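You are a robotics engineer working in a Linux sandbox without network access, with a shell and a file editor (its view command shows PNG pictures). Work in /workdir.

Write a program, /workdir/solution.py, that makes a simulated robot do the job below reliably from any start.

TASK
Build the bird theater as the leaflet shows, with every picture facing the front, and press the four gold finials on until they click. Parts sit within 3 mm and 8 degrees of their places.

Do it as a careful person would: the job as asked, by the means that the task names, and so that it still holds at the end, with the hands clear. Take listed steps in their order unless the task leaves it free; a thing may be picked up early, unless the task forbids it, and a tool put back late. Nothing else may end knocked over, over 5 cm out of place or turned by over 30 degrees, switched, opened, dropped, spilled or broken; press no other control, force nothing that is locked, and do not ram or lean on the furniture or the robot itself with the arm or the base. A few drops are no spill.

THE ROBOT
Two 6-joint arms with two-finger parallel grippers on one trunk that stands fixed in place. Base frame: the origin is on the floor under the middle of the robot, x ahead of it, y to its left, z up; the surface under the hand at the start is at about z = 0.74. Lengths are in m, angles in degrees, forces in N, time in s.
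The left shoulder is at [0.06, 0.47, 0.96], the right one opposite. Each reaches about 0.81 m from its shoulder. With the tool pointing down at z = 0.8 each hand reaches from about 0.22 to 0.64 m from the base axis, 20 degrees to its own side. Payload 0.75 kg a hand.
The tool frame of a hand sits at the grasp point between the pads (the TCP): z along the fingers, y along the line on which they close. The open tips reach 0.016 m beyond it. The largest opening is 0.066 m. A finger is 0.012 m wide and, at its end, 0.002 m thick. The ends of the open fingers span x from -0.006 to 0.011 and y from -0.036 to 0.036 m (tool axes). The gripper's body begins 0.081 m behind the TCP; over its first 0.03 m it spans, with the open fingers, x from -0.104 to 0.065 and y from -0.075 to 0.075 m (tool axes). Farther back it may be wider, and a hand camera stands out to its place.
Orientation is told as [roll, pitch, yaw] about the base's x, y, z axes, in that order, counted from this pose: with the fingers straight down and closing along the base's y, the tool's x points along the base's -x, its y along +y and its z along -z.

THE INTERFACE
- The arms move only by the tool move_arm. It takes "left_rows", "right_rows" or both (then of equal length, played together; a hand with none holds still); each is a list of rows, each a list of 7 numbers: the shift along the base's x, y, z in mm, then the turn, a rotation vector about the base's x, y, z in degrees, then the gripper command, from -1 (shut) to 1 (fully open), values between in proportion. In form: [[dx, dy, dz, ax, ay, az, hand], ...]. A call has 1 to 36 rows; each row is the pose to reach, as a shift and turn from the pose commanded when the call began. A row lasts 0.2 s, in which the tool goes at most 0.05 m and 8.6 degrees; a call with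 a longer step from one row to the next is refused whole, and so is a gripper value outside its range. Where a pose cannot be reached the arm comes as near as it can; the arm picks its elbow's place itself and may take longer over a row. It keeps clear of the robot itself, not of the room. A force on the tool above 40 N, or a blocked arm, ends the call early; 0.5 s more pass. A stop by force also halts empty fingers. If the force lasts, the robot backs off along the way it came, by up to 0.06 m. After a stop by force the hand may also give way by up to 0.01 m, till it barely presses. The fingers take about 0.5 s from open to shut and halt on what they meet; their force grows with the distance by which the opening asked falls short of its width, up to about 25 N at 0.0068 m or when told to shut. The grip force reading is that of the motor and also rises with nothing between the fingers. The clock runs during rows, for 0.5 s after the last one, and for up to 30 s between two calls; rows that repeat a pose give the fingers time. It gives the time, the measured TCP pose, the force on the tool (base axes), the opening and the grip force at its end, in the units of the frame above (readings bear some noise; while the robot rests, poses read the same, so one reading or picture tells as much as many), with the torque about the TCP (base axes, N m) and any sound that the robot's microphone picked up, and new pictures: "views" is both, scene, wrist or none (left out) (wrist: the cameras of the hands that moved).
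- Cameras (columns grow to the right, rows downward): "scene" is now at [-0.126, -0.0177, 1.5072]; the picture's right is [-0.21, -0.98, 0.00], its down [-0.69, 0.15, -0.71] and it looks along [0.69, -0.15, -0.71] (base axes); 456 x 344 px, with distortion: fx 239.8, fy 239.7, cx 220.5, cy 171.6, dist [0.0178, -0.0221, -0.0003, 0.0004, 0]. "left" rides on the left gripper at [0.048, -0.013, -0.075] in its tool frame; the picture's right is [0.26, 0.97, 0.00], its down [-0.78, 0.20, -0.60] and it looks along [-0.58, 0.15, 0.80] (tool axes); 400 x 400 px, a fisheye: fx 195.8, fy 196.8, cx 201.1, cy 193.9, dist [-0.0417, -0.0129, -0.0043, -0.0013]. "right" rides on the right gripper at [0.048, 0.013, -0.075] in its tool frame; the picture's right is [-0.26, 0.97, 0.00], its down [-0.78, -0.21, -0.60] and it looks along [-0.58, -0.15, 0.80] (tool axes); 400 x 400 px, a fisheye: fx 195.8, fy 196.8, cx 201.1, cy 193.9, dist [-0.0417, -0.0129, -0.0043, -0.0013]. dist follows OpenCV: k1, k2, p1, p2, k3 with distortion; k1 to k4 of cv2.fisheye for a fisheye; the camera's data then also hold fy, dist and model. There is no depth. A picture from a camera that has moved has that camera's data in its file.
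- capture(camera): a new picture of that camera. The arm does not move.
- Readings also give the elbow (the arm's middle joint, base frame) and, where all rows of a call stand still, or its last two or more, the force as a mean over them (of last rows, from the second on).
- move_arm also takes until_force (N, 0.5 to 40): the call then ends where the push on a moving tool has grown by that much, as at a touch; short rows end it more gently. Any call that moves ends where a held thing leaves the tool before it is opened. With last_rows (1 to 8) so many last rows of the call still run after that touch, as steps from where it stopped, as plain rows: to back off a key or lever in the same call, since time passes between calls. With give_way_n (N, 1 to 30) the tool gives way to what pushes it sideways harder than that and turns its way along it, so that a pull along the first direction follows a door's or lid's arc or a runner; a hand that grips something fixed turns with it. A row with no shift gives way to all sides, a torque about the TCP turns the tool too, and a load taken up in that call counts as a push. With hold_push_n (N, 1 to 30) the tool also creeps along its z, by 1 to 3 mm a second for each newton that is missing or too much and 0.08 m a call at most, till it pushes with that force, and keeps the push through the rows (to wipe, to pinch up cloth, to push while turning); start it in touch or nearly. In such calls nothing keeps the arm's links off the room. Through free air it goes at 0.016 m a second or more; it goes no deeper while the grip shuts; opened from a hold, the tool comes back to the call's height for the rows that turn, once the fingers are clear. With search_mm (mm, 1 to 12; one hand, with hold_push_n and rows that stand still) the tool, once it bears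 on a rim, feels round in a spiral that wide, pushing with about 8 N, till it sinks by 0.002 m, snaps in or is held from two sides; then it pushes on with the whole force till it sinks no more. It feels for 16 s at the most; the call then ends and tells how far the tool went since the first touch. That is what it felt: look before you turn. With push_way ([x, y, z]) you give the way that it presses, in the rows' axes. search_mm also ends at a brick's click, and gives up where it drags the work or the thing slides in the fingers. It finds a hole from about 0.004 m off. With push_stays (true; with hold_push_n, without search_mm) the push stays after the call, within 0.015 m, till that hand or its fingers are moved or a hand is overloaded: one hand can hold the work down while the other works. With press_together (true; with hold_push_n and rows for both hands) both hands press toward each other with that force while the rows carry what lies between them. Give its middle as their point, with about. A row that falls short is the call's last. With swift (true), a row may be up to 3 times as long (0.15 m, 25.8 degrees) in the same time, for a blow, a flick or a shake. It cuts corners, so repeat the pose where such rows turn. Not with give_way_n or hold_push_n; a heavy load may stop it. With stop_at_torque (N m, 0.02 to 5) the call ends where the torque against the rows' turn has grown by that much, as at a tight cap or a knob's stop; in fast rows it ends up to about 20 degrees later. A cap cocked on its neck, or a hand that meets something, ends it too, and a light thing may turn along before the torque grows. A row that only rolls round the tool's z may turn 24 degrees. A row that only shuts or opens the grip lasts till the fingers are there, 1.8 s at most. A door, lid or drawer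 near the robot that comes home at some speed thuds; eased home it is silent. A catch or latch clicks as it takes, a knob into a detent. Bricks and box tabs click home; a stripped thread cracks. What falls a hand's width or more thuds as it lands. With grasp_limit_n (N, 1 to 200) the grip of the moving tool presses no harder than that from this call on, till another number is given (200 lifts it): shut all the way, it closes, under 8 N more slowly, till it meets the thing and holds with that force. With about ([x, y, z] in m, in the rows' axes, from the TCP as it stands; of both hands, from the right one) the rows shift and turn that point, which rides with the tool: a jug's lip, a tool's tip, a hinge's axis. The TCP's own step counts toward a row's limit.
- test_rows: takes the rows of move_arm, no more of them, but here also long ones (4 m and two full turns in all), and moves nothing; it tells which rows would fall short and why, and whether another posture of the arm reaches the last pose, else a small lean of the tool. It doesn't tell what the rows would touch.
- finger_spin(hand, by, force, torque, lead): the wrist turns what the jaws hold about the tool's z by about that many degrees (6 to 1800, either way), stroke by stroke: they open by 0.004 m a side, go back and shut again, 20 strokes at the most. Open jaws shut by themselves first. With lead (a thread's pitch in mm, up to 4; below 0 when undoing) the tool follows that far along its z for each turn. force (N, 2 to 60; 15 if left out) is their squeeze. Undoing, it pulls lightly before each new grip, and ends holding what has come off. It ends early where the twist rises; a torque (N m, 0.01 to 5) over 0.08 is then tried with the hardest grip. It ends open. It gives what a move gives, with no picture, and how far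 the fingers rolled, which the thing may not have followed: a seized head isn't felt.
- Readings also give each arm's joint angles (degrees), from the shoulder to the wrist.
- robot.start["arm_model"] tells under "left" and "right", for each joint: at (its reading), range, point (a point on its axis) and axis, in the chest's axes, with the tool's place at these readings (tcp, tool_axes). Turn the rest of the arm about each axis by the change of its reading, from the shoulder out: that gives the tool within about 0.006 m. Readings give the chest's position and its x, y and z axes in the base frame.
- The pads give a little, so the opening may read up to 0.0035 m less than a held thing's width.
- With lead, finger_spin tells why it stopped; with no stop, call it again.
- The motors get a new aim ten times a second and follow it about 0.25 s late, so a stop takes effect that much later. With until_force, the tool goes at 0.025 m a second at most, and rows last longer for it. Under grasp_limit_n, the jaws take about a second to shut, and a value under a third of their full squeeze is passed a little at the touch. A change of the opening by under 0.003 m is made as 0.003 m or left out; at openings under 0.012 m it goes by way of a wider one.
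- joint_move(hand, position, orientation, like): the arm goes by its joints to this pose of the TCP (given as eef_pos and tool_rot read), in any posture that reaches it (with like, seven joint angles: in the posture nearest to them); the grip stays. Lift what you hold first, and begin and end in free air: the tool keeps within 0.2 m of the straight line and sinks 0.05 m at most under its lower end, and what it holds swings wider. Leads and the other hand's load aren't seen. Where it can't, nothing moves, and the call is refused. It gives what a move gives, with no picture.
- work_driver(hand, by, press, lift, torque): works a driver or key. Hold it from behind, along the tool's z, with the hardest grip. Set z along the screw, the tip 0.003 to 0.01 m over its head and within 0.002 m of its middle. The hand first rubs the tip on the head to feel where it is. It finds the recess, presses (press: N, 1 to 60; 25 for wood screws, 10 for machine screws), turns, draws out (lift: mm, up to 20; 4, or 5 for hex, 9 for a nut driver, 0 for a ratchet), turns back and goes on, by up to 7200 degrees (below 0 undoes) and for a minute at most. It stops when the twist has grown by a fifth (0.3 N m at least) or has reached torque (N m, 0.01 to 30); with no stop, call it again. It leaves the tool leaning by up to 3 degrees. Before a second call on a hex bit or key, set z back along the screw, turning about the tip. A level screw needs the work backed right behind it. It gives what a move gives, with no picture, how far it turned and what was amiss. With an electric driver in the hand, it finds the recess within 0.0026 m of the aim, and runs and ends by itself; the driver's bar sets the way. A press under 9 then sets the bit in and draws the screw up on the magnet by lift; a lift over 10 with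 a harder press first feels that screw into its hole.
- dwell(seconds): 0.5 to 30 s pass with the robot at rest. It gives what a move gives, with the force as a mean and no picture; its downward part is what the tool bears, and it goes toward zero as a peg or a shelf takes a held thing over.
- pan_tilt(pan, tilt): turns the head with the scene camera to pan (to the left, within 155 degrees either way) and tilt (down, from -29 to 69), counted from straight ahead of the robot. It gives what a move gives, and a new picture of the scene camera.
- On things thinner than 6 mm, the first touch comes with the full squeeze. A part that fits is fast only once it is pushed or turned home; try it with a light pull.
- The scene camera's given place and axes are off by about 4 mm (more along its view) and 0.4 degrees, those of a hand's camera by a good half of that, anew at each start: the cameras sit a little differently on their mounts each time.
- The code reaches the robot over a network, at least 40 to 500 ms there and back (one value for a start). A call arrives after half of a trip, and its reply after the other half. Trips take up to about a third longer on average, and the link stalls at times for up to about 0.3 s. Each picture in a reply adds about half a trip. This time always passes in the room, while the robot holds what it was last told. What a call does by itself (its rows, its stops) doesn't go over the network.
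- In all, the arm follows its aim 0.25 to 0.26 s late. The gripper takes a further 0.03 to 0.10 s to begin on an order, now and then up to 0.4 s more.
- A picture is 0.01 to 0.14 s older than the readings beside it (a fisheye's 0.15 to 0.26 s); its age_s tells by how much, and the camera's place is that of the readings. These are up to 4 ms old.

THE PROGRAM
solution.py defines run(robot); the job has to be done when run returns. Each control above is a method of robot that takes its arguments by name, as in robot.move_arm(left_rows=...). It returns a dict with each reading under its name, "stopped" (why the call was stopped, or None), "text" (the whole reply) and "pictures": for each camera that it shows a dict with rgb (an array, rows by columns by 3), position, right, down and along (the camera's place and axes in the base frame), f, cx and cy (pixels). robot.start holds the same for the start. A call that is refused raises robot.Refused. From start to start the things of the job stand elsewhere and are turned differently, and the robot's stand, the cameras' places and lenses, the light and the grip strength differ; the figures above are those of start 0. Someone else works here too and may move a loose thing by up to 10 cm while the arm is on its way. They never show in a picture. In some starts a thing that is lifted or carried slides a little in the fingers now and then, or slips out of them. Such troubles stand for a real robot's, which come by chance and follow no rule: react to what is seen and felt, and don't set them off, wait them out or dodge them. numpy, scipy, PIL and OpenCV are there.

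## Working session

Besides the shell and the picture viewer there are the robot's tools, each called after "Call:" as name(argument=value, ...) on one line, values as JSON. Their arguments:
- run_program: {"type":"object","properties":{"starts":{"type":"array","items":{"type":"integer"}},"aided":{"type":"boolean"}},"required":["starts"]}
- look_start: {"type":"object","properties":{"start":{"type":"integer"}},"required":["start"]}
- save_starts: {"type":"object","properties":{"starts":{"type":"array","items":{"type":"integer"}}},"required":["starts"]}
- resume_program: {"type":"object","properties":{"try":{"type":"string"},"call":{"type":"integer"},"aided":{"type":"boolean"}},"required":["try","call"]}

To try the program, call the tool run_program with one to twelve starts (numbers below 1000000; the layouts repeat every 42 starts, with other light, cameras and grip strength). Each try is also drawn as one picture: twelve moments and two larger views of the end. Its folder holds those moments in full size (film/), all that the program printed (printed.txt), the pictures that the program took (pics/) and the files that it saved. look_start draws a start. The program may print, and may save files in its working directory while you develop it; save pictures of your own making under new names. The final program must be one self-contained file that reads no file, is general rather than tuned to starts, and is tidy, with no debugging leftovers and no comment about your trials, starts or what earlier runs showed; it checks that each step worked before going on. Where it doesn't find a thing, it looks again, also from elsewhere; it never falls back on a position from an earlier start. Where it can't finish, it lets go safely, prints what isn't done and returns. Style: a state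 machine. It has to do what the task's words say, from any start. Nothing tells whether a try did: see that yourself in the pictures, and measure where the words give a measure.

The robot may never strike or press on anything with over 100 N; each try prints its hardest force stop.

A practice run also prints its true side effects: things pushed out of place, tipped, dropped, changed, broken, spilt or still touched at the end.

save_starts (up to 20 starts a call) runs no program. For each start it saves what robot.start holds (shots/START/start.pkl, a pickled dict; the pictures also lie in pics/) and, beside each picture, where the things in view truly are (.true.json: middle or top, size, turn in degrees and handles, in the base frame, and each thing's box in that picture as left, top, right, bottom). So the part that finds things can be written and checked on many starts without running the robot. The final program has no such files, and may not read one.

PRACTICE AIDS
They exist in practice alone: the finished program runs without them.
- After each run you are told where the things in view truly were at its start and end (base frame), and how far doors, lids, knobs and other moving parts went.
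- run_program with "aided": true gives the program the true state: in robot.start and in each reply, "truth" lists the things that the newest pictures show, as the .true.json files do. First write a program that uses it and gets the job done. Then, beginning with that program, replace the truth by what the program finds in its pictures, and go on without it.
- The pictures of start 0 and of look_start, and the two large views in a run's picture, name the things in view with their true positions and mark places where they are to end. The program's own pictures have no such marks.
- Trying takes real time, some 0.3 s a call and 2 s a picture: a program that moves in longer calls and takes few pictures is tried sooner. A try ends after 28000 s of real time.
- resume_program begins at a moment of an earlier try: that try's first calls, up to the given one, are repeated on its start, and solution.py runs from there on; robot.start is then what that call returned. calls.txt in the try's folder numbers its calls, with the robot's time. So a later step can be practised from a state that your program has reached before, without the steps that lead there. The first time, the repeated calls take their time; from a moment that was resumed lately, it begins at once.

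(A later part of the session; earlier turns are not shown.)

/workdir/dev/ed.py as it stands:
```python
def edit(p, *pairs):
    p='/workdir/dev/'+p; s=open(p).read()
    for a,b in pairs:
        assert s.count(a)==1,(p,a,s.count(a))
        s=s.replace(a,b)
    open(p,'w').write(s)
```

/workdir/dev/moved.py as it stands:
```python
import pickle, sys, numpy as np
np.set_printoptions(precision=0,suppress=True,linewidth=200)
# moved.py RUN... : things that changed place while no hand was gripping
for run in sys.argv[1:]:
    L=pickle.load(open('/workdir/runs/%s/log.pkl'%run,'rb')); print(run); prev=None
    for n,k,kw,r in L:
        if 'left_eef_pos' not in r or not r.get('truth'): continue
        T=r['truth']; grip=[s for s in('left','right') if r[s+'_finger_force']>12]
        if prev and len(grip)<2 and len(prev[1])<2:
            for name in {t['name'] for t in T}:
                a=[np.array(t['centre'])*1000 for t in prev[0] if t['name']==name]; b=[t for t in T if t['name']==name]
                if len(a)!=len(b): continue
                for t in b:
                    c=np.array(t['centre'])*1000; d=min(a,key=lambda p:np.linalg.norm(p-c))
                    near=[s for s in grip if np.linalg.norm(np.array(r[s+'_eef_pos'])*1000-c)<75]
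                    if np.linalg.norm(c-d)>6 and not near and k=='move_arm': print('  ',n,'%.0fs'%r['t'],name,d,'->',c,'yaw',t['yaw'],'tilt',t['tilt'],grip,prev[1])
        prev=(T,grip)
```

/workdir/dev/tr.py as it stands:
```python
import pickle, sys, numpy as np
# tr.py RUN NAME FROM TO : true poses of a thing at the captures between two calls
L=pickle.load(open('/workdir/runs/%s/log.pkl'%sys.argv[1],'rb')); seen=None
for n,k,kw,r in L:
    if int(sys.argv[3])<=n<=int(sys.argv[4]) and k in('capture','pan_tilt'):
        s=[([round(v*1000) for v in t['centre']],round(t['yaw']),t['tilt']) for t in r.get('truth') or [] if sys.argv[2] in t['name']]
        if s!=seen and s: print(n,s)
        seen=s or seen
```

Call:
run_program(starts=[85,91,99,106,115,118,119,122,103,89,117,94], aided=true)

```text
start 85: the program ran to its end; ended at 1723 s after 620 calls; force stops 0; side effects: th card4 on the floor; picture: runs/024_start85/film.png
truly, at the start (base frame, m): grooved wall middle [0.666, 0.27, 0.793], turned -180.0 degrees; grooved wall middle [0.475, -0.364, 0.793], turned 90.0 degrees; sky card middle [0.64, 0.135, 0.796], turned -90.0 degrees; green hedge card middle [0.58, 0.27, 0.796], turned -90.0 degrees; yellow leaf card middle [0.535, 0.135, 0.796], turned -90.0 degrees; brown leaf card middle [0.455, 0.27, 0.796], turned -90.0 degrees; red curtain card middle [0.429, 0.135, 0.797], turned -90.0 degrees; robin cutout middle [0.435, -0.164, 0.785], turned -90.0 degrees; purple flower cutout middle [0.435, -0.225, 0.78], turned -90.0 degrees; fern cutout middle [0.435, -0.285, 0.778], turned -90.0 degrees; theater roof middle [0.632, -0.348, 0.761], turned 2.0 degrees; gold finial middle [0.504, -0.136, 0.758], turned 69.0 degrees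; gold finial middle [0.506, -0.194, 0.758], turned 78.0 degrees; gold finial middle [0.497, -0.251, 0.761], turned -90.0 degrees; gold finial middle [0.517, -0.316, 0.758], turned 153.0 degrees; theater floor middle [0.545, -0.03, 0.807], turned -90.0 degrees
truly, at the end (base frame, m): grooved wall middle [0.402, 0.14, 0.806], turned -91.0 degrees; grooved wall middle [0.4, 0.008, 0.806], turned 89.0 degrees; sky card middle [0.443, 0.075, 0.806], turned -91.0 degrees; green hedge card middle [0.422, 0.075, 0.805], turned -91.0 degrees; yellow leaf card middle [0.401, 0.075, 0.805], turned -91.0 degrees; brown leaf card middle [0.38, 0.075, 0.805], turned -91.0 degrees; red curtain card middle [0.012, 0.339, 0.001], turned 24.0 degrees; theater roof middle [0.483, -0.245, 0.761], turned 1.0 degrees; gold finial middle [0.614, -0.058, 0.748], turned -146.0 degrees; gold finial middle [0.348, -0.146, 0.759], turned -91.0 degrees; gold finial middle [0.359, -0.22, 0.756], turned -126.0 degrees; theater floor middle [0.401, 0.074, 0.806], turned -91.0 degrees; theater project board middle [0.402, 0.074, 0.754], turned -91.0 degrees
Trouble: the robin does not sit right
Trouble: the robin is not where it was
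Trouble: the robin does not sit right
Trouble: the robin is not where it was
Trouble: the red card does not go in
Trouble: the red card does not go in
Trouble: the red card does not go in
Trouble: the red card does not go in
Trouble: the red card does not go in
Trouble: the red card does not go in
Trouble: the red card does not go in
Trouble: the red card does not go in
Trouble: the red card does not go in
Not done: red card, roof, finial 1, finial 2, finial 3, finial 4
Trouble: the board is not in both hands

start 91: the program ran to its end; ended at 1281 s after 529 calls; force stops 0; side effects: none; picture: runs/024_start91/film.png
truly, at the start (base frame, m): grooved wall middle [0.616, 0.32, 0.793], turned -180.0 degrees; grooved wall middle [0.425, -0.314, 0.793], turned 90.0 degrees; sky card middle [0.59, 0.185, 0.796], turned -90.0 degrees; green hedge card middle [0.53, 0.32, 0.796], turned -90.0 degrees; yellow leaf card middle [0.485, 0.185, 0.796], turned -90.0 degrees; brown leaf card middle [0.405, 0.32, 0.796], turned -90.0 degrees; red curtain card middle [0.379, 0.185, 0.797], turned -90.0 degrees; robin cutout middle [0.385, -0.114, 0.785], turned -90.0 degrees; purple flower cutout middle [0.385, -0.175, 0.78], turned -90.0 degrees; fern cutout middle [0.385, -0.235, 0.778], turned -90.0 degrees; theater roof middle [0.56, -0.18, 0.761], turned -90.0 degrees; gold finial middle [0.433, -0.09, 0.758], turned -91.0 degrees; gold finial middle [0.447, -0.153, 0.761], turned -90.0 degrees; gold finial middle [0.447, -0.201, 0.761], turned -90.0 degrees; gold finial middle [0.447, -0.249, 0.761], turned -90.0 degrees; theater floor middle [0.495, 0.02, 0.807], turned -90.0 degrees
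truly, at the end (base frame, m): grooved wall middle [0.485, 0.085, 0.807], turned -90.0 degrees; grooved wall middle [0.485, -0.047, 0.807], turned 90.0 degrees; yellow leaf card middle [0.485, 0.019, 0.806], turned -90.0 degrees; brown leaf card middle [0.463, 0.019, 0.806], turned -90.0 degrees; red curtain card middle [0.443, 0.019, 0.806], turned -90.0 degrees; fern cutout middle [0.453, -0.012, 0.778], turned -90.0 degrees; theater roof middle [0.485, 0.018, 0.861], turned -90.0 degrees; gold finial middle [0.429, -0.048, 0.865], turned 100.0 degrees; gold finial middle [0.539, 0.085, 0.865], turned 8.0 degrees; gold finial middle [0.429, 0.086, 0.865], turned -85.0 degrees; gold finial middle [0.539, -0.049, 0.865], turned -72.0 degrees

start 99: the program ran to its end; ended at 1508 s after 551 calls; force stops 0; side effects: none; picture: runs/024_start99/film.png
truly, at the start (base frame, m): grooved wall middle [0.566, 0.37, 0.793], turned -180.0 degrees; grooved wall middle [0.375, -0.264, 0.793], turned 90.0 degrees; sky card middle [0.54, 0.235, 0.796], turned -90.0 degrees; green hedge card middle [0.48, 0.37, 0.796], turned -90.0 degrees; yellow leaf card middle [0.435, 0.235, 0.796], turned -90.0 degrees; brown leaf card middle [0.355, 0.37, 0.796], turned -90.0 degrees; red curtain card middle [0.329, 0.235, 0.797], turned -90.0 degrees; robin cutout middle [0.335, -0.064, 0.785], turned -90.0 degrees; purple flower cutout middle [0.335, -0.125, 0.78], turned -90.0 degrees; fern cutout middle [0.335, -0.185, 0.778], turned -90.0 degrees; theater roof middle [0.533, -0.222, 0.761], turned 94.0 degrees; gold finial middle [0.377, -0.038, 0.758], turned -102.0 degrees; gold finial middle [0.397, -0.103, 0.761], turned -90.0 degrees; gold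 finial middle [0.379, -0.156, 0.758], turned 108.0 degrees; gold finial middle [0.392, -0.218, 0.758], turned -21.0 degrees; theater floor middle [0.445, 0.07, 0.807], turned -90.0 degrees
truly, at the end (base frame, m): grooved wall middle [0.433, 0.134, 0.807], turned -90.0 degrees; grooved wall middle [0.432, 0.002, 0.807], turned 90.0 degrees; brown leaf card middle [0.412, 0.067, 0.806], turned -90.0 degrees; red curtain card middle [0.391, 0.067, 0.806], turned -90.0 degrees; theater roof middle [0.433, 0.068, 0.861], turned 90.0 degrees; gold finial middle [0.377, 0.002, 0.865], turned -114.0 degrees; gold finial middle [0.377, 0.136, 0.865], turned -176.0 degrees; gold finial middle [0.487, 0.001, 0.865], turned -80.0 degrees

start 106: the program ran to its end; ended at 1161 s after 473 calls; force stops 0; side effects: none; picture: runs/024_start106/film.png
truly, at the start (base frame, m): grooved wall middle [0.516, 0.22, 0.793], turned -180.0 degrees; grooved wall middle [0.325, -0.414, 0.793], turned 90.0 degrees; sky card middle [0.49, 0.085, 0.796], turned -90.0 degrees; green hedge card middle [0.43, 0.22, 0.796], turned -90.0 degrees; yellow leaf card middle [0.385, 0.085, 0.796], turned -90.0 degrees; brown leaf card middle [0.305, 0.22, 0.796], turned -90.0 degrees; red curtain card middle [0.279, 0.085, 0.797], turned -90.0 degrees; robin cutout middle [0.285, -0.214, 0.785], turned -90.0 degrees; purple flower cutout middle [0.285, -0.275, 0.78], turned -90.0 degrees; fern cutout middle [0.285, -0.335, 0.778], turned -90.0 degrees; theater roof middle [0.46, -0.28, 0.761], turned -90.0 degrees; gold finial middle [0.357, -0.196, 0.758], turned 8.0 degrees; gold finial middle [0.346, -0.271, 0.758], turned -113.0 degrees; gold finial middle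 [0.36, -0.308, 0.758], turned -145.0 degrees; gold finial middle [0.347, -0.349, 0.761], turned -90.0 degrees; theater floor middle [0.395, -0.08, 0.807], turned -90.0 degrees
truly, at the end (base frame, m): grooved wall middle [0.385, -0.011, 0.807], turned -90.0 degrees; grooved wall middle [0.385, -0.144, 0.807], turned 90.0 degrees; sky card middle [0.428, -0.077, 0.806], turned -90.0 degrees; green hedge card middle [0.406, -0.076, 0.806], turned -90.0 degrees; yellow leaf card middle [0.376, 0.088, 0.796], turned -90.0 degrees; brown leaf card middle [0.295, 0.223, 0.796], turned -90.0 degrees; red curtain card middle [0.271, 0.088, 0.796], turned -90.0 degrees; robin cutout middle [0.397, -0.088, 0.785], turned -90.0 degrees; purple flower cutout middle [0.376, -0.051, 0.78], turned -90.0 degrees; fern cutout middle [0.354, -0.108, 0.778], turned -90.0 degrees; theater roof middle [0.451, -0.277, 0.761], turned -90.0 degrees; gold finial middle [0.349, -0.196, 0.758], turned -71.0 degrees; gold finial middle [0.334, -0.268, 0.758], turned 168.0 degrees; gold finial middle [0.352, -0.308, 0.758], turned -66.0 degrees; gold finial middle [0.338, -0.346, 0.761], turned -90.0 degrees; theater floor middle [0.386, -0.077, 0.807], turned -90.0 degrees
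Trouble: the green card does not sit right
Trouble: the green card does not sit right
Trouble: the green card does not sit right
Trouble: the green card does not sit right
Trouble: the green card does not sit right
Trouble: the green card does not sit right
Trouble: the green card does not sit right
Trouble: the green card does not sit right
Trouble: the green card does not sit right
Not done: green card, yellow card, brown card, red card, roof, finial 1, finial 2, finial 3, finial 4

start 115: the program ran to its end; ended at 1264 s after 549 calls; force stops 3, the hardest at 64 N; side effects: none; picture: runs/024_start115/film.png
truly, at the start (base frame, m): grooved wall middle [0.666, 0.17, 0.793], turned -180.0 degrees; grooved wall middle [0.475, -0.464, 0.793], turned 90.0 degrees; sky card middle [0.64, 0.035, 0.796], turned -90.0 degrees; green hedge card middle [0.58, 0.17, 0.796], turned -90.0 degrees; yellow leaf card middle [0.535, 0.035, 0.796], turned -90.0 degrees; brown leaf card middle [0.455, 0.17, 0.796], turned -90.0 degrees; red curtain card middle [0.429, 0.035, 0.797], turned -90.0 degrees; robin cutout middle [0.435, -0.264, 0.785], turned -90.0 degrees; purple flower cutout middle [0.435, -0.325, 0.78], turned -90.0 degrees; fern cutout middle [0.435, -0.385, 0.778], turned -90.0 degrees; theater roof middle [0.61, -0.33, 0.761], turned -90.0 degrees; gold finial middle [0.483, -0.253, 0.758], turned -78.0 degrees; gold finial middle [0.497, -0.303, 0.761], turned -90.0 degrees; gold finial middle [0.497, -0.351, 0.761], turned -90.0 degrees; gold finial middle [0.497, -0.399, 0.761], turned -90.0 degrees; theater floor middle [0.545, -0.13, 0.807], turned -90.0 degrees
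truly, at the end (base frame, m): grooved wall middle [0.409, -0.049, 0.806], turned -90.0 degrees; grooved wall middle [0.409, -0.181, 0.806], turned 90.0 degrees; sky card middle [0.451, -0.115, 0.806], turned -90.0 degrees; green hedge card middle [0.431, -0.115, 0.805], turned -90.0 degrees; yellow leaf card middle [0.409, -0.115, 0.805], turned -90.0 degrees; brown leaf card middle [0.388, -0.116, 0.805], turned -90.0 degrees; red curtain card middle [0.367, -0.115, 0.805], turned -90.0 degrees; robin cutout middle [0.423, -0.127, 0.784], turned -90.0 degrees; purple flower cutout middle [0.402, -0.089, 0.778], turned -90.0 degrees; fern cutout middle [0.379, -0.145, 0.777], turned -90.0 degrees; theater roof middle [0.409, -0.116, 0.86], turned -90.0 degrees; gold finial middle [0.346, -0.24, 0.756], turned -157.0 degrees; gold finial middle [0.339, 0.007, 0.756], turned 5.0 degrees; gold finial middle [0.354, -0.049, 0.865], turned -63.0 degrees; theater floor middle [0.41, -0.116, 0.806], turned -90.0 degrees; theater project board middle [0.411, -0.116, 0.754], turned -90.0 degrees
Trouble: stopped in row 8 (right hand): the held thing left the tool; the commanded pose is now the measured one
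Trouble: an arm fell short
Trouble: stopped in row 8 (left hand): the arm was blocked (hand on the other arm); the commanded pose is now the measured one
Trouble: the finial 2 does not sit right
Trouble: the right arm cannot reach there
Trouble: the finial 2 is not in its place
Trouble: stopped in row 6 (right hand): the force on the tool passed its limit at 64 N (the readings are from after the stop); the commanded pose is now the measured one
Trouble: an arm fell short
Trouble: an arm fell short
Trouble: stopped in row 6 (left hand): the force on the tool passed its limit at 44 N (the readings are from after the stop) (hand on the other arm); the commanded pose is now the measured one
Not done: finial 4, finial 3, finial 2
Trouble: stopped in row 8 (left hand): the force on the tool passed its limit at 40 N (the readings are from after the stop) (hand on the other arm); the commanded pose is now the measured one

start 118: the program ran to its end; ended at 1616 s after 619 calls; force stops 0; side effects: th card4 on the floor; picture: runs/024_start118/film.png
truly, at the start (base frame, m): grooved wall middle [0.666, 0.37, 0.793], turned -180.0 degrees; grooved wall middle [0.475, -0.264, 0.793], turned 90.0 degrees; sky card middle [0.64, 0.235, 0.796], turned -90.0 degrees; green hedge card middle [0.58, 0.37, 0.796], turned -90.0 degrees; yellow leaf card middle [0.535, 0.235, 0.796], turned -90.0 degrees; brown leaf card middle [0.455, 0.37, 0.796], turned -90.0 degrees; red curtain card middle [0.429, 0.235, 0.797], turned -90.0 degrees; robin cutout middle [0.435, -0.064, 0.785], turned -90.0 degrees; purple flower cutout middle [0.435, -0.125, 0.78], turned -90.0 degrees; fern cutout middle [0.435, -0.185, 0.778], turned -90.0 degrees; theater roof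 middle [0.61, -0.13, 0.761], turned -90.0 degrees; gold finial middle [0.478, -0.039, 0.758], turned -71.0 degrees; gold finial middle [0.497, -0.103, 0.761], turned -90.0 degrees; gold finial middle [0.497, -0.151, 0.761], turned -90.0 degrees; gold finial middle [0.497, -0.199, 0.761], turned -90.0 degrees; theater floor middle [0.545, 0.07, 0.807], turned -90.0 degrees
truly, at the end (base frame, m): grooved wall middle [0.407, 0.136, 0.806], turned -92.0 degrees; grooved wall middle [0.403, 0.004, 0.806], turned 88.0 degrees; sky card middle [0.447, 0.069, 0.806], turned -92.0 degrees; green hedge card middle [0.426, 0.07, 0.805], turned -92.0 degrees; yellow leaf card middle [0.404, 0.071, 0.805], turned -92.0 degrees; brown leaf card middle [0.384, 0.071, 0.805], turned -92.0 degrees; purple flower cutout middle [0.393, 0.097, 0.778], turned -92.0 degrees; fern cutout middle [0.373, 0.042, 0.777], turned -92.0 degrees; theater roof middle [0.464, -0.131, 0.76], turned -92.0 degrees; gold finial middle [0.659, 0.113, 0.748], turned -47.0 degrees; gold finial middle [0.353, -0.104, 0.759], turned -91.0 degrees; gold finial middle [0.35, -0.149, 0.759], turned -92.0 degrees; gold finial middle [0.348, -0.199, 0.759], turned -88.0 degrees; theater floor middle [0.405, 0.07, 0.806], turned -92.0 degrees; theater project board middle [0.405, 0.071, 0.754], turned -92.0 degrees
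Trouble: the red card does not go in
Trouble: the red card does not go in
Trouble: the red card does not go in
Trouble: the red card does not go in
Trouble: the red card does not go in
Trouble: the red card does not go in
Trouble: the red card does not go in
Trouble: the red card does not go in
Trouble: the red card does not go in
Not done: red card, roof, finial 1, finial 2, finial 3, finial 4
Trouble: the board is not in both hands

start 119: the program ran to its end; ended at 1462 s after 621 calls; force stops 0; side effects: none; picture: runs/024_start119/film.png
truly, at the start (base frame, m): grooved wall middle [0.516, 0.32, 0.793], turned -180.0 degrees; grooved wall middle [0.325, -0.314, 0.793], turned 90.0 degrees; sky card middle [0.49, 0.185, 0.796], turned -90.0 degrees; green hedge card middle [0.43, 0.32, 0.796], turned -90.0 degrees; yellow leaf card middle [0.385, 0.185, 0.796], turned -90.0 degrees; brown leaf card middle [0.305, 0.32, 0.796], turned -90.0 degrees; red curtain card middle [0.279, 0.185, 0.797], turned -90.0 degrees; robin cutout middle [0.285, -0.114, 0.785], turned -90.0 degrees; purple flower cutout middle [0.285, -0.175, 0.78], turned -90.0 degrees; fern cutout middle [0.285, -0.235, 0.778], turned -90.0 degrees; theater roof middle [0.46, -0.18, 0.761], turned -90.0 degrees; gold finial middle [0.332, -0.099, 0.758], turned -180.0 degrees; gold finial middle [0.351, -0.168, 0.758], turned -97.0 degrees; gold finial middle [0.347, -0.201, 0.761], turned -90.0 degrees; gold finial middle [0.347, -0.249, 0.761], turned -90.0 degrees; theater floor middle [0.395, 0.02, 0.807], turned -90.0 degrees
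truly, at the end (base frame, m): grooved wall middle [0.387, 0.08, 0.807], turned -90.0 degrees; grooved wall middle [0.387, -0.053, 0.807], turned 90.0 degrees; brown leaf card middle [0.367, 0.014, 0.806], turned -90.0 degrees; red curtain card middle [0.346, 0.013, 0.806], turned -90.0 degrees; fern cutout middle [0.356, -0.017, 0.778], turned -90.0 degrees; theater roof middle [0.387, 0.014, 0.861], turned -90.0 degrees; gold finial middle [0.332, -0.053, 0.865], turned -70.0 degrees; gold finial middle [0.442, -0.053, 0.865], turned -79.0 degrees; gold finial middle [0.332, 0.081, 0.865], turned -66.0 degrees
Trouble: the green card does not sit right
Trouble: the green card does not sit right
Trouble: the green card does not sit right
Trouble: the green card does not sit right
Trouble: the roof is not where it was

start 122: the program ran to its end; ended at 1590 s after 578 calls; force stops 0; side effects: th card4 on the floor; picture: runs/024_start122/film.png
truly, at the start (base frame, m): grooved wall middle [0.616, 0.32, 0.793], turned -180.0 degrees; grooved wall middle [0.425, -0.314, 0.793], turned 90.0 degrees; sky card middle [0.59, 0.185, 0.796], turned -90.0 degrees; green hedge card middle [0.53, 0.32, 0.796], turned -90.0 degrees; yellow leaf card middle [0.485, 0.185, 0.796], turned -90.0 degrees; brown leaf card middle [0.405, 0.32, 0.796], turned -90.0 degrees; red curtain card middle [0.379, 0.185, 0.797], turned -90.0 degrees; robin cutout middle [0.385, -0.114, 0.785], turned -90.0 degrees; purple flower cutout middle [0.385, -0.175, 0.78], turned -90.0 degrees; fern cutout middle [0.385, -0.235, 0.778], turned -90.0 degrees; theater roof middle [0.56, -0.18, 0.761], turned -90.0 degrees; gold finial middle [0.454, -0.088, 0.758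], turned 115.0 degrees; gold finial middle [0.447, -0.153, 0.761], turned -90.0 degrees; gold finial middle [0.465, -0.21, 0.758], turned 105.0 degrees; gold finial middle [0.447, -0.249, 0.761], turned -90.0 degrees; theater floor middle [0.495, 0.02, 0.807], turned -90.0 degrees
truly, at the end (base frame, m): grooved wall middle [0.419, 0.145, 0.807], turned -91.0 degrees; grooved wall middle [0.418, 0.012, 0.807], turned 89.0 degrees; sky card middle [0.459, 0.079, 0.806], turned -90.0 degrees; green hedge card middle [0.439, 0.08, 0.806], turned -90.0 degrees; yellow leaf card middle [0.418, 0.08, 0.806], turned -91.0 degrees; brown leaf card middle [0.397, 0.079, 0.806], turned -91.0 degrees; robin cutout middle [0.429, 0.067, 0.785], turned -91.0 degrees; purple flower cutout middle [0.408, 0.105, 0.78], turned -91.0 degrees; fern cutout middle [0.386, 0.049, 0.778], turned -91.0 degrees; theater roof middle [0.48, -0.122, 0.761], turned -91.0 degrees; gold finial middle [0.426, -0.03, 0.758], turned 83.0 degrees; gold finial middle [0.389, -0.083, 0.758], turned -72.0 degrees; gold finial middle [0.386, -0.141, 0.758], turned 7.0 degrees; gold finial middle [0.399, -0.152, 0.758], turned 149.0 degrees; theater floor middle [0.418, 0.079, 0.807], turned -91.0 degrees; theater project board middle [0.417, 0.079, 0.755], turned -91.0 degrees
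Trouble: the red card does not go in
Trouble: the red card does not go in
Trouble: the red card does not go in
Trouble: the red card does not go in
Trouble: the red card does not go in
Trouble: the red card does not go in
Trouble: the red card does not go in
Trouble: the red card does not go in
Trouble: the red card does not go in
Not done: red card, roof, finial 1, finial 2, finial 3, finial 4
Trouble: the board is not in both hands

start 103: the program ran to its end; ended at 1578 s after 637 calls; force stops 0; side effects: th card4 on the floor; picture: runs/024_start103/film.png
truly, at the start (base frame, m): grooved wall middle [0.666, 0.27, 0.793], turned -180.0 degrees; grooved wall middle [0.475, -0.364, 0.793], turned 90.0 degrees; sky card middle [0.64, 0.135, 0.796], turned -90.0 degrees; green hedge card middle [0.58, 0.27, 0.796], turned -90.0 degrees; yellow leaf card middle [0.535, 0.135, 0.796], turned -90.0 degrees; brown leaf card middle [0.455, 0.27, 0.796], turned -90.0 degrees; red curtain card middle [0.429, 0.135, 0.797], turned -90.0 degrees; robin cutout middle [0.435, -0.164, 0.785], turned -90.0 degrees; purple flower cutout middle [0.435, -0.225, 0.78], turned -90.0 degrees; fern cutout middle [0.435, -0.285, 0.778], turned -90.0 degrees; theater roof middle [0.61, -0.23, 0.761], turned -90.0 degrees; gold finial middle [0.495, -0.14, 0.758], turned 31.0 degrees; gold finial middle [0.505, -0.185, 0.758], turned 53.0 degrees; gold finial middle [0.497, -0.251, 0.761], turned -90.0 degrees; gold finial middle [0.497, -0.299, 0.761], turned -90.0 degrees; theater floor middle [0.545, -0.03, 0.807], turned -90.0 degrees
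truly, at the end (base frame, m): grooved wall middle [0.409, 0.14, 0.806], turned -93.0 degrees; grooved wall middle [0.401, 0.007, 0.806], turned 87.0 degrees; sky card middle [0.447, 0.071, 0.806], turned -93.0 degrees; green hedge card middle [0.426, 0.072, 0.806], turned -93.0 degrees; yellow leaf card middle [0.405, 0.074, 0.805], turned -93.0 degrees; brown leaf card middle [0.384, 0.075, 0.805], turned -93.0 degrees; theater roof middle [0.459, -0.129, 0.76], turned -93.0 degrees; gold finial middle [0.35, -0.038, 0.756], turned -51.0 degrees; gold finial middle [0.35, -0.095, 0.756], turned -5.0 degrees; gold finial middle [0.347, -0.145, 0.759], turned -93.0 degrees; gold finial middle [0.344, -0.192, 0.759], turned -94.0 degrees; theater floor middle [0.405, 0.074, 0.806], turned -93.0 degrees; theater project board middle [0.405, 0.074, 0.754], turned -93.0 degrees
Trouble: the robin does not sit right
Trouble: the robin is not where it was
Trouble: the robin does not sit right
Trouble: the robin is not where it was
Trouble: the red card does not go in
Trouble: the red card does not go in
Trouble: the red card does not go in
Trouble: the red card does not go in
Trouble: the red card does not go in
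Trouble: the red card does not go in
Trouble: the red card does not go in
Trouble: the red card does not go in
Trouble: the red card does not go in
Not done: red card, roof, finial 1, finial 2, finial 3, finial 4
Trouble: the board is not in both hands

start 89: the program ran to its end; ended at 1342 s after 499 calls; force stops 0; side effects: none; picture: runs/024_start89/film.png
truly, at the start (base frame, m): grooved wall middle [0.566, 0.37, 0.793], turned -180.0 degrees; grooved wall middle [0.375, -0.264, 0.793], turned 90.0 degrees; sky card middle [0.54, 0.235, 0.796], turned -90.0 degrees; green hedge card middle [0.48, 0.37, 0.796], turned -90.0 degrees; yellow leaf card middle [0.435, 0.235, 0.796], turned -90.0 degrees; brown leaf card middle [0.355, 0.37, 0.796], turned -90.0 degrees; red curtain card middle [0.329, 0.235, 0.797], turned -90.0 degrees; robin cutout middle [0.335, -0.064, 0.785], turned -90.0 degrees; purple flower cutout middle [0.335, -0.125, 0.78], turned -90.0 degrees; fern cutout middle [0.335, -0.185, 0.778], turned -90.0 degrees; theater roof middle [0.51, -0.13, 0.761], turned -90.0 degrees; gold finial middle [0.397, -0.055, 0.761], turned -90.0 degrees; gold finial middle [0.392, -0.089, 0.758], turned 82.0 degrees; gold finial middle [0.38, -0.143, 0.758], turned -14.0 degrees; gold finial middle [0.397, -0.199, 0.761], turned -90.0 degrees; theater floor middle [0.445, 0.07, 0.807], turned -90.0 degrees
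truly, at the end (base frame, m): grooved wall middle [0.433, 0.133, 0.807], turned -90.0 degrees; grooved wall middle [0.432, 0.001, 0.807], turned 90.0 degrees; brown leaf card middle [0.412, 0.067, 0.806], turned -90.0 degrees; red curtain card middle [0.391, 0.067, 0.806], turned -90.0 degrees; theater roof middle [0.433, 0.067, 0.861], turned -90.0 degrees; gold finial middle [0.488, 0.134, 0.865], turned -140.0 degrees; gold finial middle [0.377, 0.0, 0.865], turned -94.0 degrees; gold finial middle [0.487, 0.0, 0.865], turned -41.0 degrees; gold finial middle [0.378, 0.134, 0.865], turned -37.0 degrees

start 117: the program ran to its end; ended at 1261 s after 511 calls; force stops 0; side effects: none; picture: runs/024_start117/film.png
truly, at the start (base frame, m): grooved wall middle [0.716, 0.32, 0.793], turned -180.0 degrees; grooved wall middle [0.525, -0.314, 0.793], turned 90.0 degrees; sky card middle [0.69, 0.185, 0.796], turned -90.0 degrees; green hedge card middle [0.63, 0.32, 0.796], turned -90.0 degrees; yellow leaf card middle [0.585, 0.185, 0.796], turned -90.0 degrees; brown leaf card middle [0.505, 0.32, 0.796], turned -90.0 degrees; red curtain card middle [0.479, 0.185, 0.797], turned -90.0 degrees; robin cutout middle [0.485, -0.114, 0.785], turned -90.0 degrees; purple flower cutout middle [0.485, -0.175, 0.78], turned -90.0 degrees; fern cutout middle [0.485, -0.235, 0.778], turned -90.0 degrees; theater roof middle [0.667, -0.169, 0.761], turned 8.0 degrees; gold finial middle [0.547, -0.105, 0.761], turned -90.0 degrees; gold finial middle [0.547, -0.153, 0.761], turned -90.0 degrees; gold finial middle [0.547, -0.201, 0.761], turned -90.0 degrees; gold finial middle [0.547, -0.249, 0.761], turned -90.0 degrees; theater floor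 middle [0.595, 0.02, 0.807], turned -90.0 degrees
truly, at the end (base frame, m): grooved wall middle [0.581, 0.083, 0.807], turned -90.0 degrees; grooved wall middle [0.58, -0.049, 0.807], turned 90.0 degrees; yellow leaf card middle [0.58, 0.018, 0.806], turned -90.0 degrees; brown leaf card middle [0.56, 0.017, 0.806], turned -90.0 degrees; red curtain card middle [0.539, 0.017, 0.806], turned -90.0 degrees; purple flower cutout middle [0.567, 0.044, 0.78], turned -90.0 degrees; fern cutout middle [0.548, -0.012, 0.778], turned -90.0 degrees; theater roof middle [0.58, 0.017, 0.861], turned 90.0 degrees; gold finial middle [0.635, 0.084, 0.865], turned -127.0 degrees; gold finial middle [0.525, 0.084, 0.865], turned -73.0 degrees; gold finial middle [0.525, -0.05, 0.865], turned -96.0 degrees; gold finial middle [0.635, -0.05, 0.865], turned -95.0 degrees

start 94: the program ran to its end; ended at 1149 s after 488 calls; force stops 0; side effects: none; picture: runs/024_start94/film.png
truly, at the start (base frame, m): grooved wall middle [0.616, 0.22, 0.793], turned -180.0 degrees; grooved wall middle [0.425, -0.414, 0.793], turned 90.0 degrees; sky card middle [0.59, 0.085, 0.796], turned -90.0 degrees; green hedge card middle [0.53, 0.22, 0.796], turned -90.0 degrees; yellow leaf card middle [0.485, 0.085, 0.796], turned -90.0 degrees; brown leaf card middle [0.405, 0.22, 0.796], turned -90.0 degrees; red curtain card middle [0.379, 0.085, 0.797], turned -90.0 degrees; robin cutout middle [0.385, -0.214, 0.785], turned -90.0 degrees; purple flower cutout middle [0.385, -0.275, 0.78], turned -90.0 degrees; fern cutout middle [0.385, -0.335, 0.778], turned -90.0 degrees; theater roof middle [0.56, -0.28, 0.761], turned -90.0 degrees; gold finial middle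 [0.447, -0.205, 0.761], turned -90.0 degrees; gold finial middle [0.447, -0.253, 0.761], turned -90.0 degrees; gold finial middle [0.462, -0.303, 0.758], turned -64.0 degrees; gold finial middle [0.455, -0.351, 0.758], turned 43.0 degrees; theater floor middle [0.495, -0.08, 0.807], turned -90.0 degrees
truly, at the end (base frame, m): grooved wall middle [0.482, -0.014, 0.807], turned -90.0 degrees; grooved wall middle [0.481, -0.147, 0.807], turned 90.0 degrees; yellow leaf card middle [0.481, -0.082, 0.806], turned -90.0 degrees; brown leaf card middle [0.46, -0.081, 0.806], turned -91.0 degrees; red curtain card middle [0.44, -0.082, 0.806], turned -91.0 degrees; fern cutout middle [0.45, -0.11, 0.778], turned -90.0 degrees; theater roof middle [0.482, -0.081, 0.861], turned -90.0 degrees; gold finial middle [0.536, -0.014, 0.865], turned -130.0 degrees; gold finial middle [0.426, -0.013, 0.865], turned -67.0 degrees; gold finial middle [0.426, -0.147, 0.865], turned -83.0 degrees; gold finial middle [0.536, -0.148, 0.865], turned -82.0 degrees
```

```bash
cd /workdir
cd runs; f(){ grep -v " look \|SNAP\|FITS" 024_start$1/out.txt | cut -c1-150; }; f 122 | grep -n -A26 "STATE choose.*red card" | head -42; echo; f 122 | grep "PLACED\|slide\|STATE choose" | head -24
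```

```text
199:[271 669s] STATE choose took 0.1 red card ('left', 0, 1, 92, 119, 119, -16)
200-[273 677s]   CONFIRM red card 0.89 err 1.4 1.3 0.2
201-[275 680s]   CONFIRM red card 1.02 err 1.6 0.9 0.3
202-[278 687s] STATE fetch took 0.6 red card 
203-[279 692s]   REPLY None ['heard: thud']
204-[281 692s]   REFIT 0.24 0.22 0.24 0.25 -0.01 -0.07 0.52 0.53
205-[283 692s]   HOLD red card [  2.5   0.2  -3.7   1.2 -17.5   0.2] BADERR -6.3 36.8 0.4
206-[283 692s] STATE carry took 6.8 red card 
207-[286 704s]   HOLD red card [  2.6   0.2  -3.9   1.2 -17.6   0.2] BADERR -5.9 36.0 0.0
208-[290 716s]   guide 7 to 83.5 [ 0.07 -0.06 86.42 -0.22  0.09  0.36] [-2.5, 2.1, 2.2] 0.8
209-[291 724s]   guide 31 to 83.5 [ 0.38 -1.7  86.41 -0.31 -0.11 -0.17] [-2.6, 1.5, 2.9] 0.8
210-[292 726s]   guide 6 to 79.0 [ 2.02 -2.61 86.07 -1.08  0.    0.49] [3.6, 0.6, 11.3] 0.8
211-[295 728s]   HOLD red card [  2.6   0.2  -4.4   1.2 -17.5   0.2] BADERR -5.4 35.8 -0.7
212-[296 736s]   guide 7 to 83.5 [ 0.94 -1.42 86.06 -0.41  0.03  0.24] [2.3, 0.0, 2.8] 0.8
213-[297 744s]   guide 31 to 83.5 [ 0.02 -1.76 86.03 -0.29 -0.09  0.  ] [-3.6, 2.7, 1.4] 0.8
214-[298 746s]   guide 6 to 79.0 [ 0.45 -1.83 85.9  -0.49 -0.06 -0.04] [-0.8, 0.4, 8.9] 0.8
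215-[301 749s]   HOLD red card [  2.7   0.3  -4.6   1.4 -17.4   0.1] BADERR -5.5 35.9 -0.4
216-[303 758s]   guide 7 to 83.5 [ 0.28 -0.21 85.95 -0.38  0.03 -0.07] [-1.3, 1.6, 0.2] 0.8
217-[304 766s]   guide 31 to 83.5 [ 0.79 -2.1  86.06 -0.51 -0.2  -0.21] [1.6, -0.3, 3.1] 0.8
218-[305 768s]   guide 6 to 79.0 [ 1.46 -2.45 85.66 -0.71 -0.26  0.02] [2.3, 1.2, 11.1] 0.8
219-[308 770s]   HOLD red card [  2.8   0.3  -4.7   1.5 -17.3  -0.1] BADERR -6.1 35.8 -0.8
220-[312 783s]   guide 7 to 83.5 [-0.23 -0.46 85.41 -0.15  0.07  0.04] [1.3, -1.3, 0.4] 0.8
221-[313 791s]   guide 31 to 83.5 [-0.1  -1.85 85.54 -0.37  0.05  0.16] [-5.7, 4.1, 0.8] 0.8
222-[314 794s]   guide 6 to 79.0 [ 1.96 -2.22 85.2  -0.78  0.    0.46] [2.7, 0.1, 10.9] 0.8
223-[314 794s] TROUBLE 1 the red card does not go in
224-[314 794s] STATE engage took 15.1 red card 
225-[315 797s] STATE recover took 0.0 red card 

[28 87s] STATE choose took 1.9 flower 
[28 87s] STATE choose took 0.0 flower ('right', 0, 3, 54, -127, 127, 0)
[50 144s]   PLACED flower [ 0.1  0.2 -0.5 -0.2  0.2  0. ] err -0.4 0.3 -1.0
[50 144s] STATE choose took 0.0 fern ('right', 0, 3, 50, -127, 127, 0)
[72 201s]   PLACED fern [-0.1 -0.7 -0.3  0.2  0.6 -0.1] err -0.5 -0.6 -0.6
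[72 201s] STATE choose took 0.0 robin ('right', 0, 3, 58, -127, 127, 0)
[93 247s]   PLACED robin [-0.1  0.  -1.1 -0.2  0.3 -0.4] err -0.6 -0.9 -1.5
[93 247s] STATE choose took 0.1 wall 2 ('right', 3, 1, 82, 0, 180, 0)
[119 309s]   PLACED wall 2 [ 0.4  0.3  0.3 -0.2  0.  -0.5] err -0.4 -0.7 -0.2
[133 344s] STATE choose took 1.7 wall 1 ('right', 3, 1, 82, 0, 180, 0)
[133 344s] STATE choose took 0.1 wall 1 ('left', 1, 1, 83, -178, 0, 23)
[163 413s]   PLACED wall 1 [ 0.6  1.4  0.6  1.4 -0.7  0.4] err 0.5 -1.4 0.1
[163 413s] STATE choose took 0.0 sky card ('left', 0, 7, 91, 107, 107, -34)
[190 476s]   PLACED sky card [ 0.3 -0.1 -0.6 -0.3  0.7 -0.1] err 0.3 -0.2 -0.6
[190 476s] STATE choose took 0.0 green card ('left', 0, 4, 92, 113, 113, -25)
[215 535s]   PLACED green card [ 0.1 -0.2  0.5 -0.1  0.3 -0.5] err 0.1 -0.2 0.5
[215 535s] STATE choose took 0.1 yellow card ('left', 0, 4, 92, 113, 113, -25)
[244 606s]   PLACED yellow card [ 0.9 -1.4  0.3  0.   0.1 -0.2] err -0.1 -0.4 0.3
[244 606s] STATE choose took 0.1 brown card ('left', 0, 1, 92, 119, 119, -16)
[271 669s]   PLACED brown card [-0.9  0.2  0.6  0.1  0.6 -0.8] err -0.9 0.2 0.6
[271 669s] STATE choose took 0.1 red card ('left', 0, 1, 92, 119, 119, -16)
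```

```bash
cd /workdir; wc -l dev/src/*.py; ls runs | tail -30
```

```text
  127 dev/src/10_geometry.py
  231 dev/src/20_drawing.py
  117 dev/src/30_kit.py
  134 dev/src/40_belief.py
  219 dev/src/45_search.py
  306 dev/src/50_arm.py
   36 dev/src/55_jobs.py
  317 dev/src/60_skills.py
  402 dev/src/70_builder.py
 1889 total
020_start21
021_start21
022_start0
022_start1
022_start13
022_start14
022_start15
022_start16
022_start22
022_start3
022_start31
022_start33
022_start36
022_start9
023_start0
023_start14
023_start15
023_start22
024_start103
024_start106
024_start115
024_start117
024_start118
024_start119
024_start122
024_start85
024_start89
024_start91
024_start94
024_start99
```

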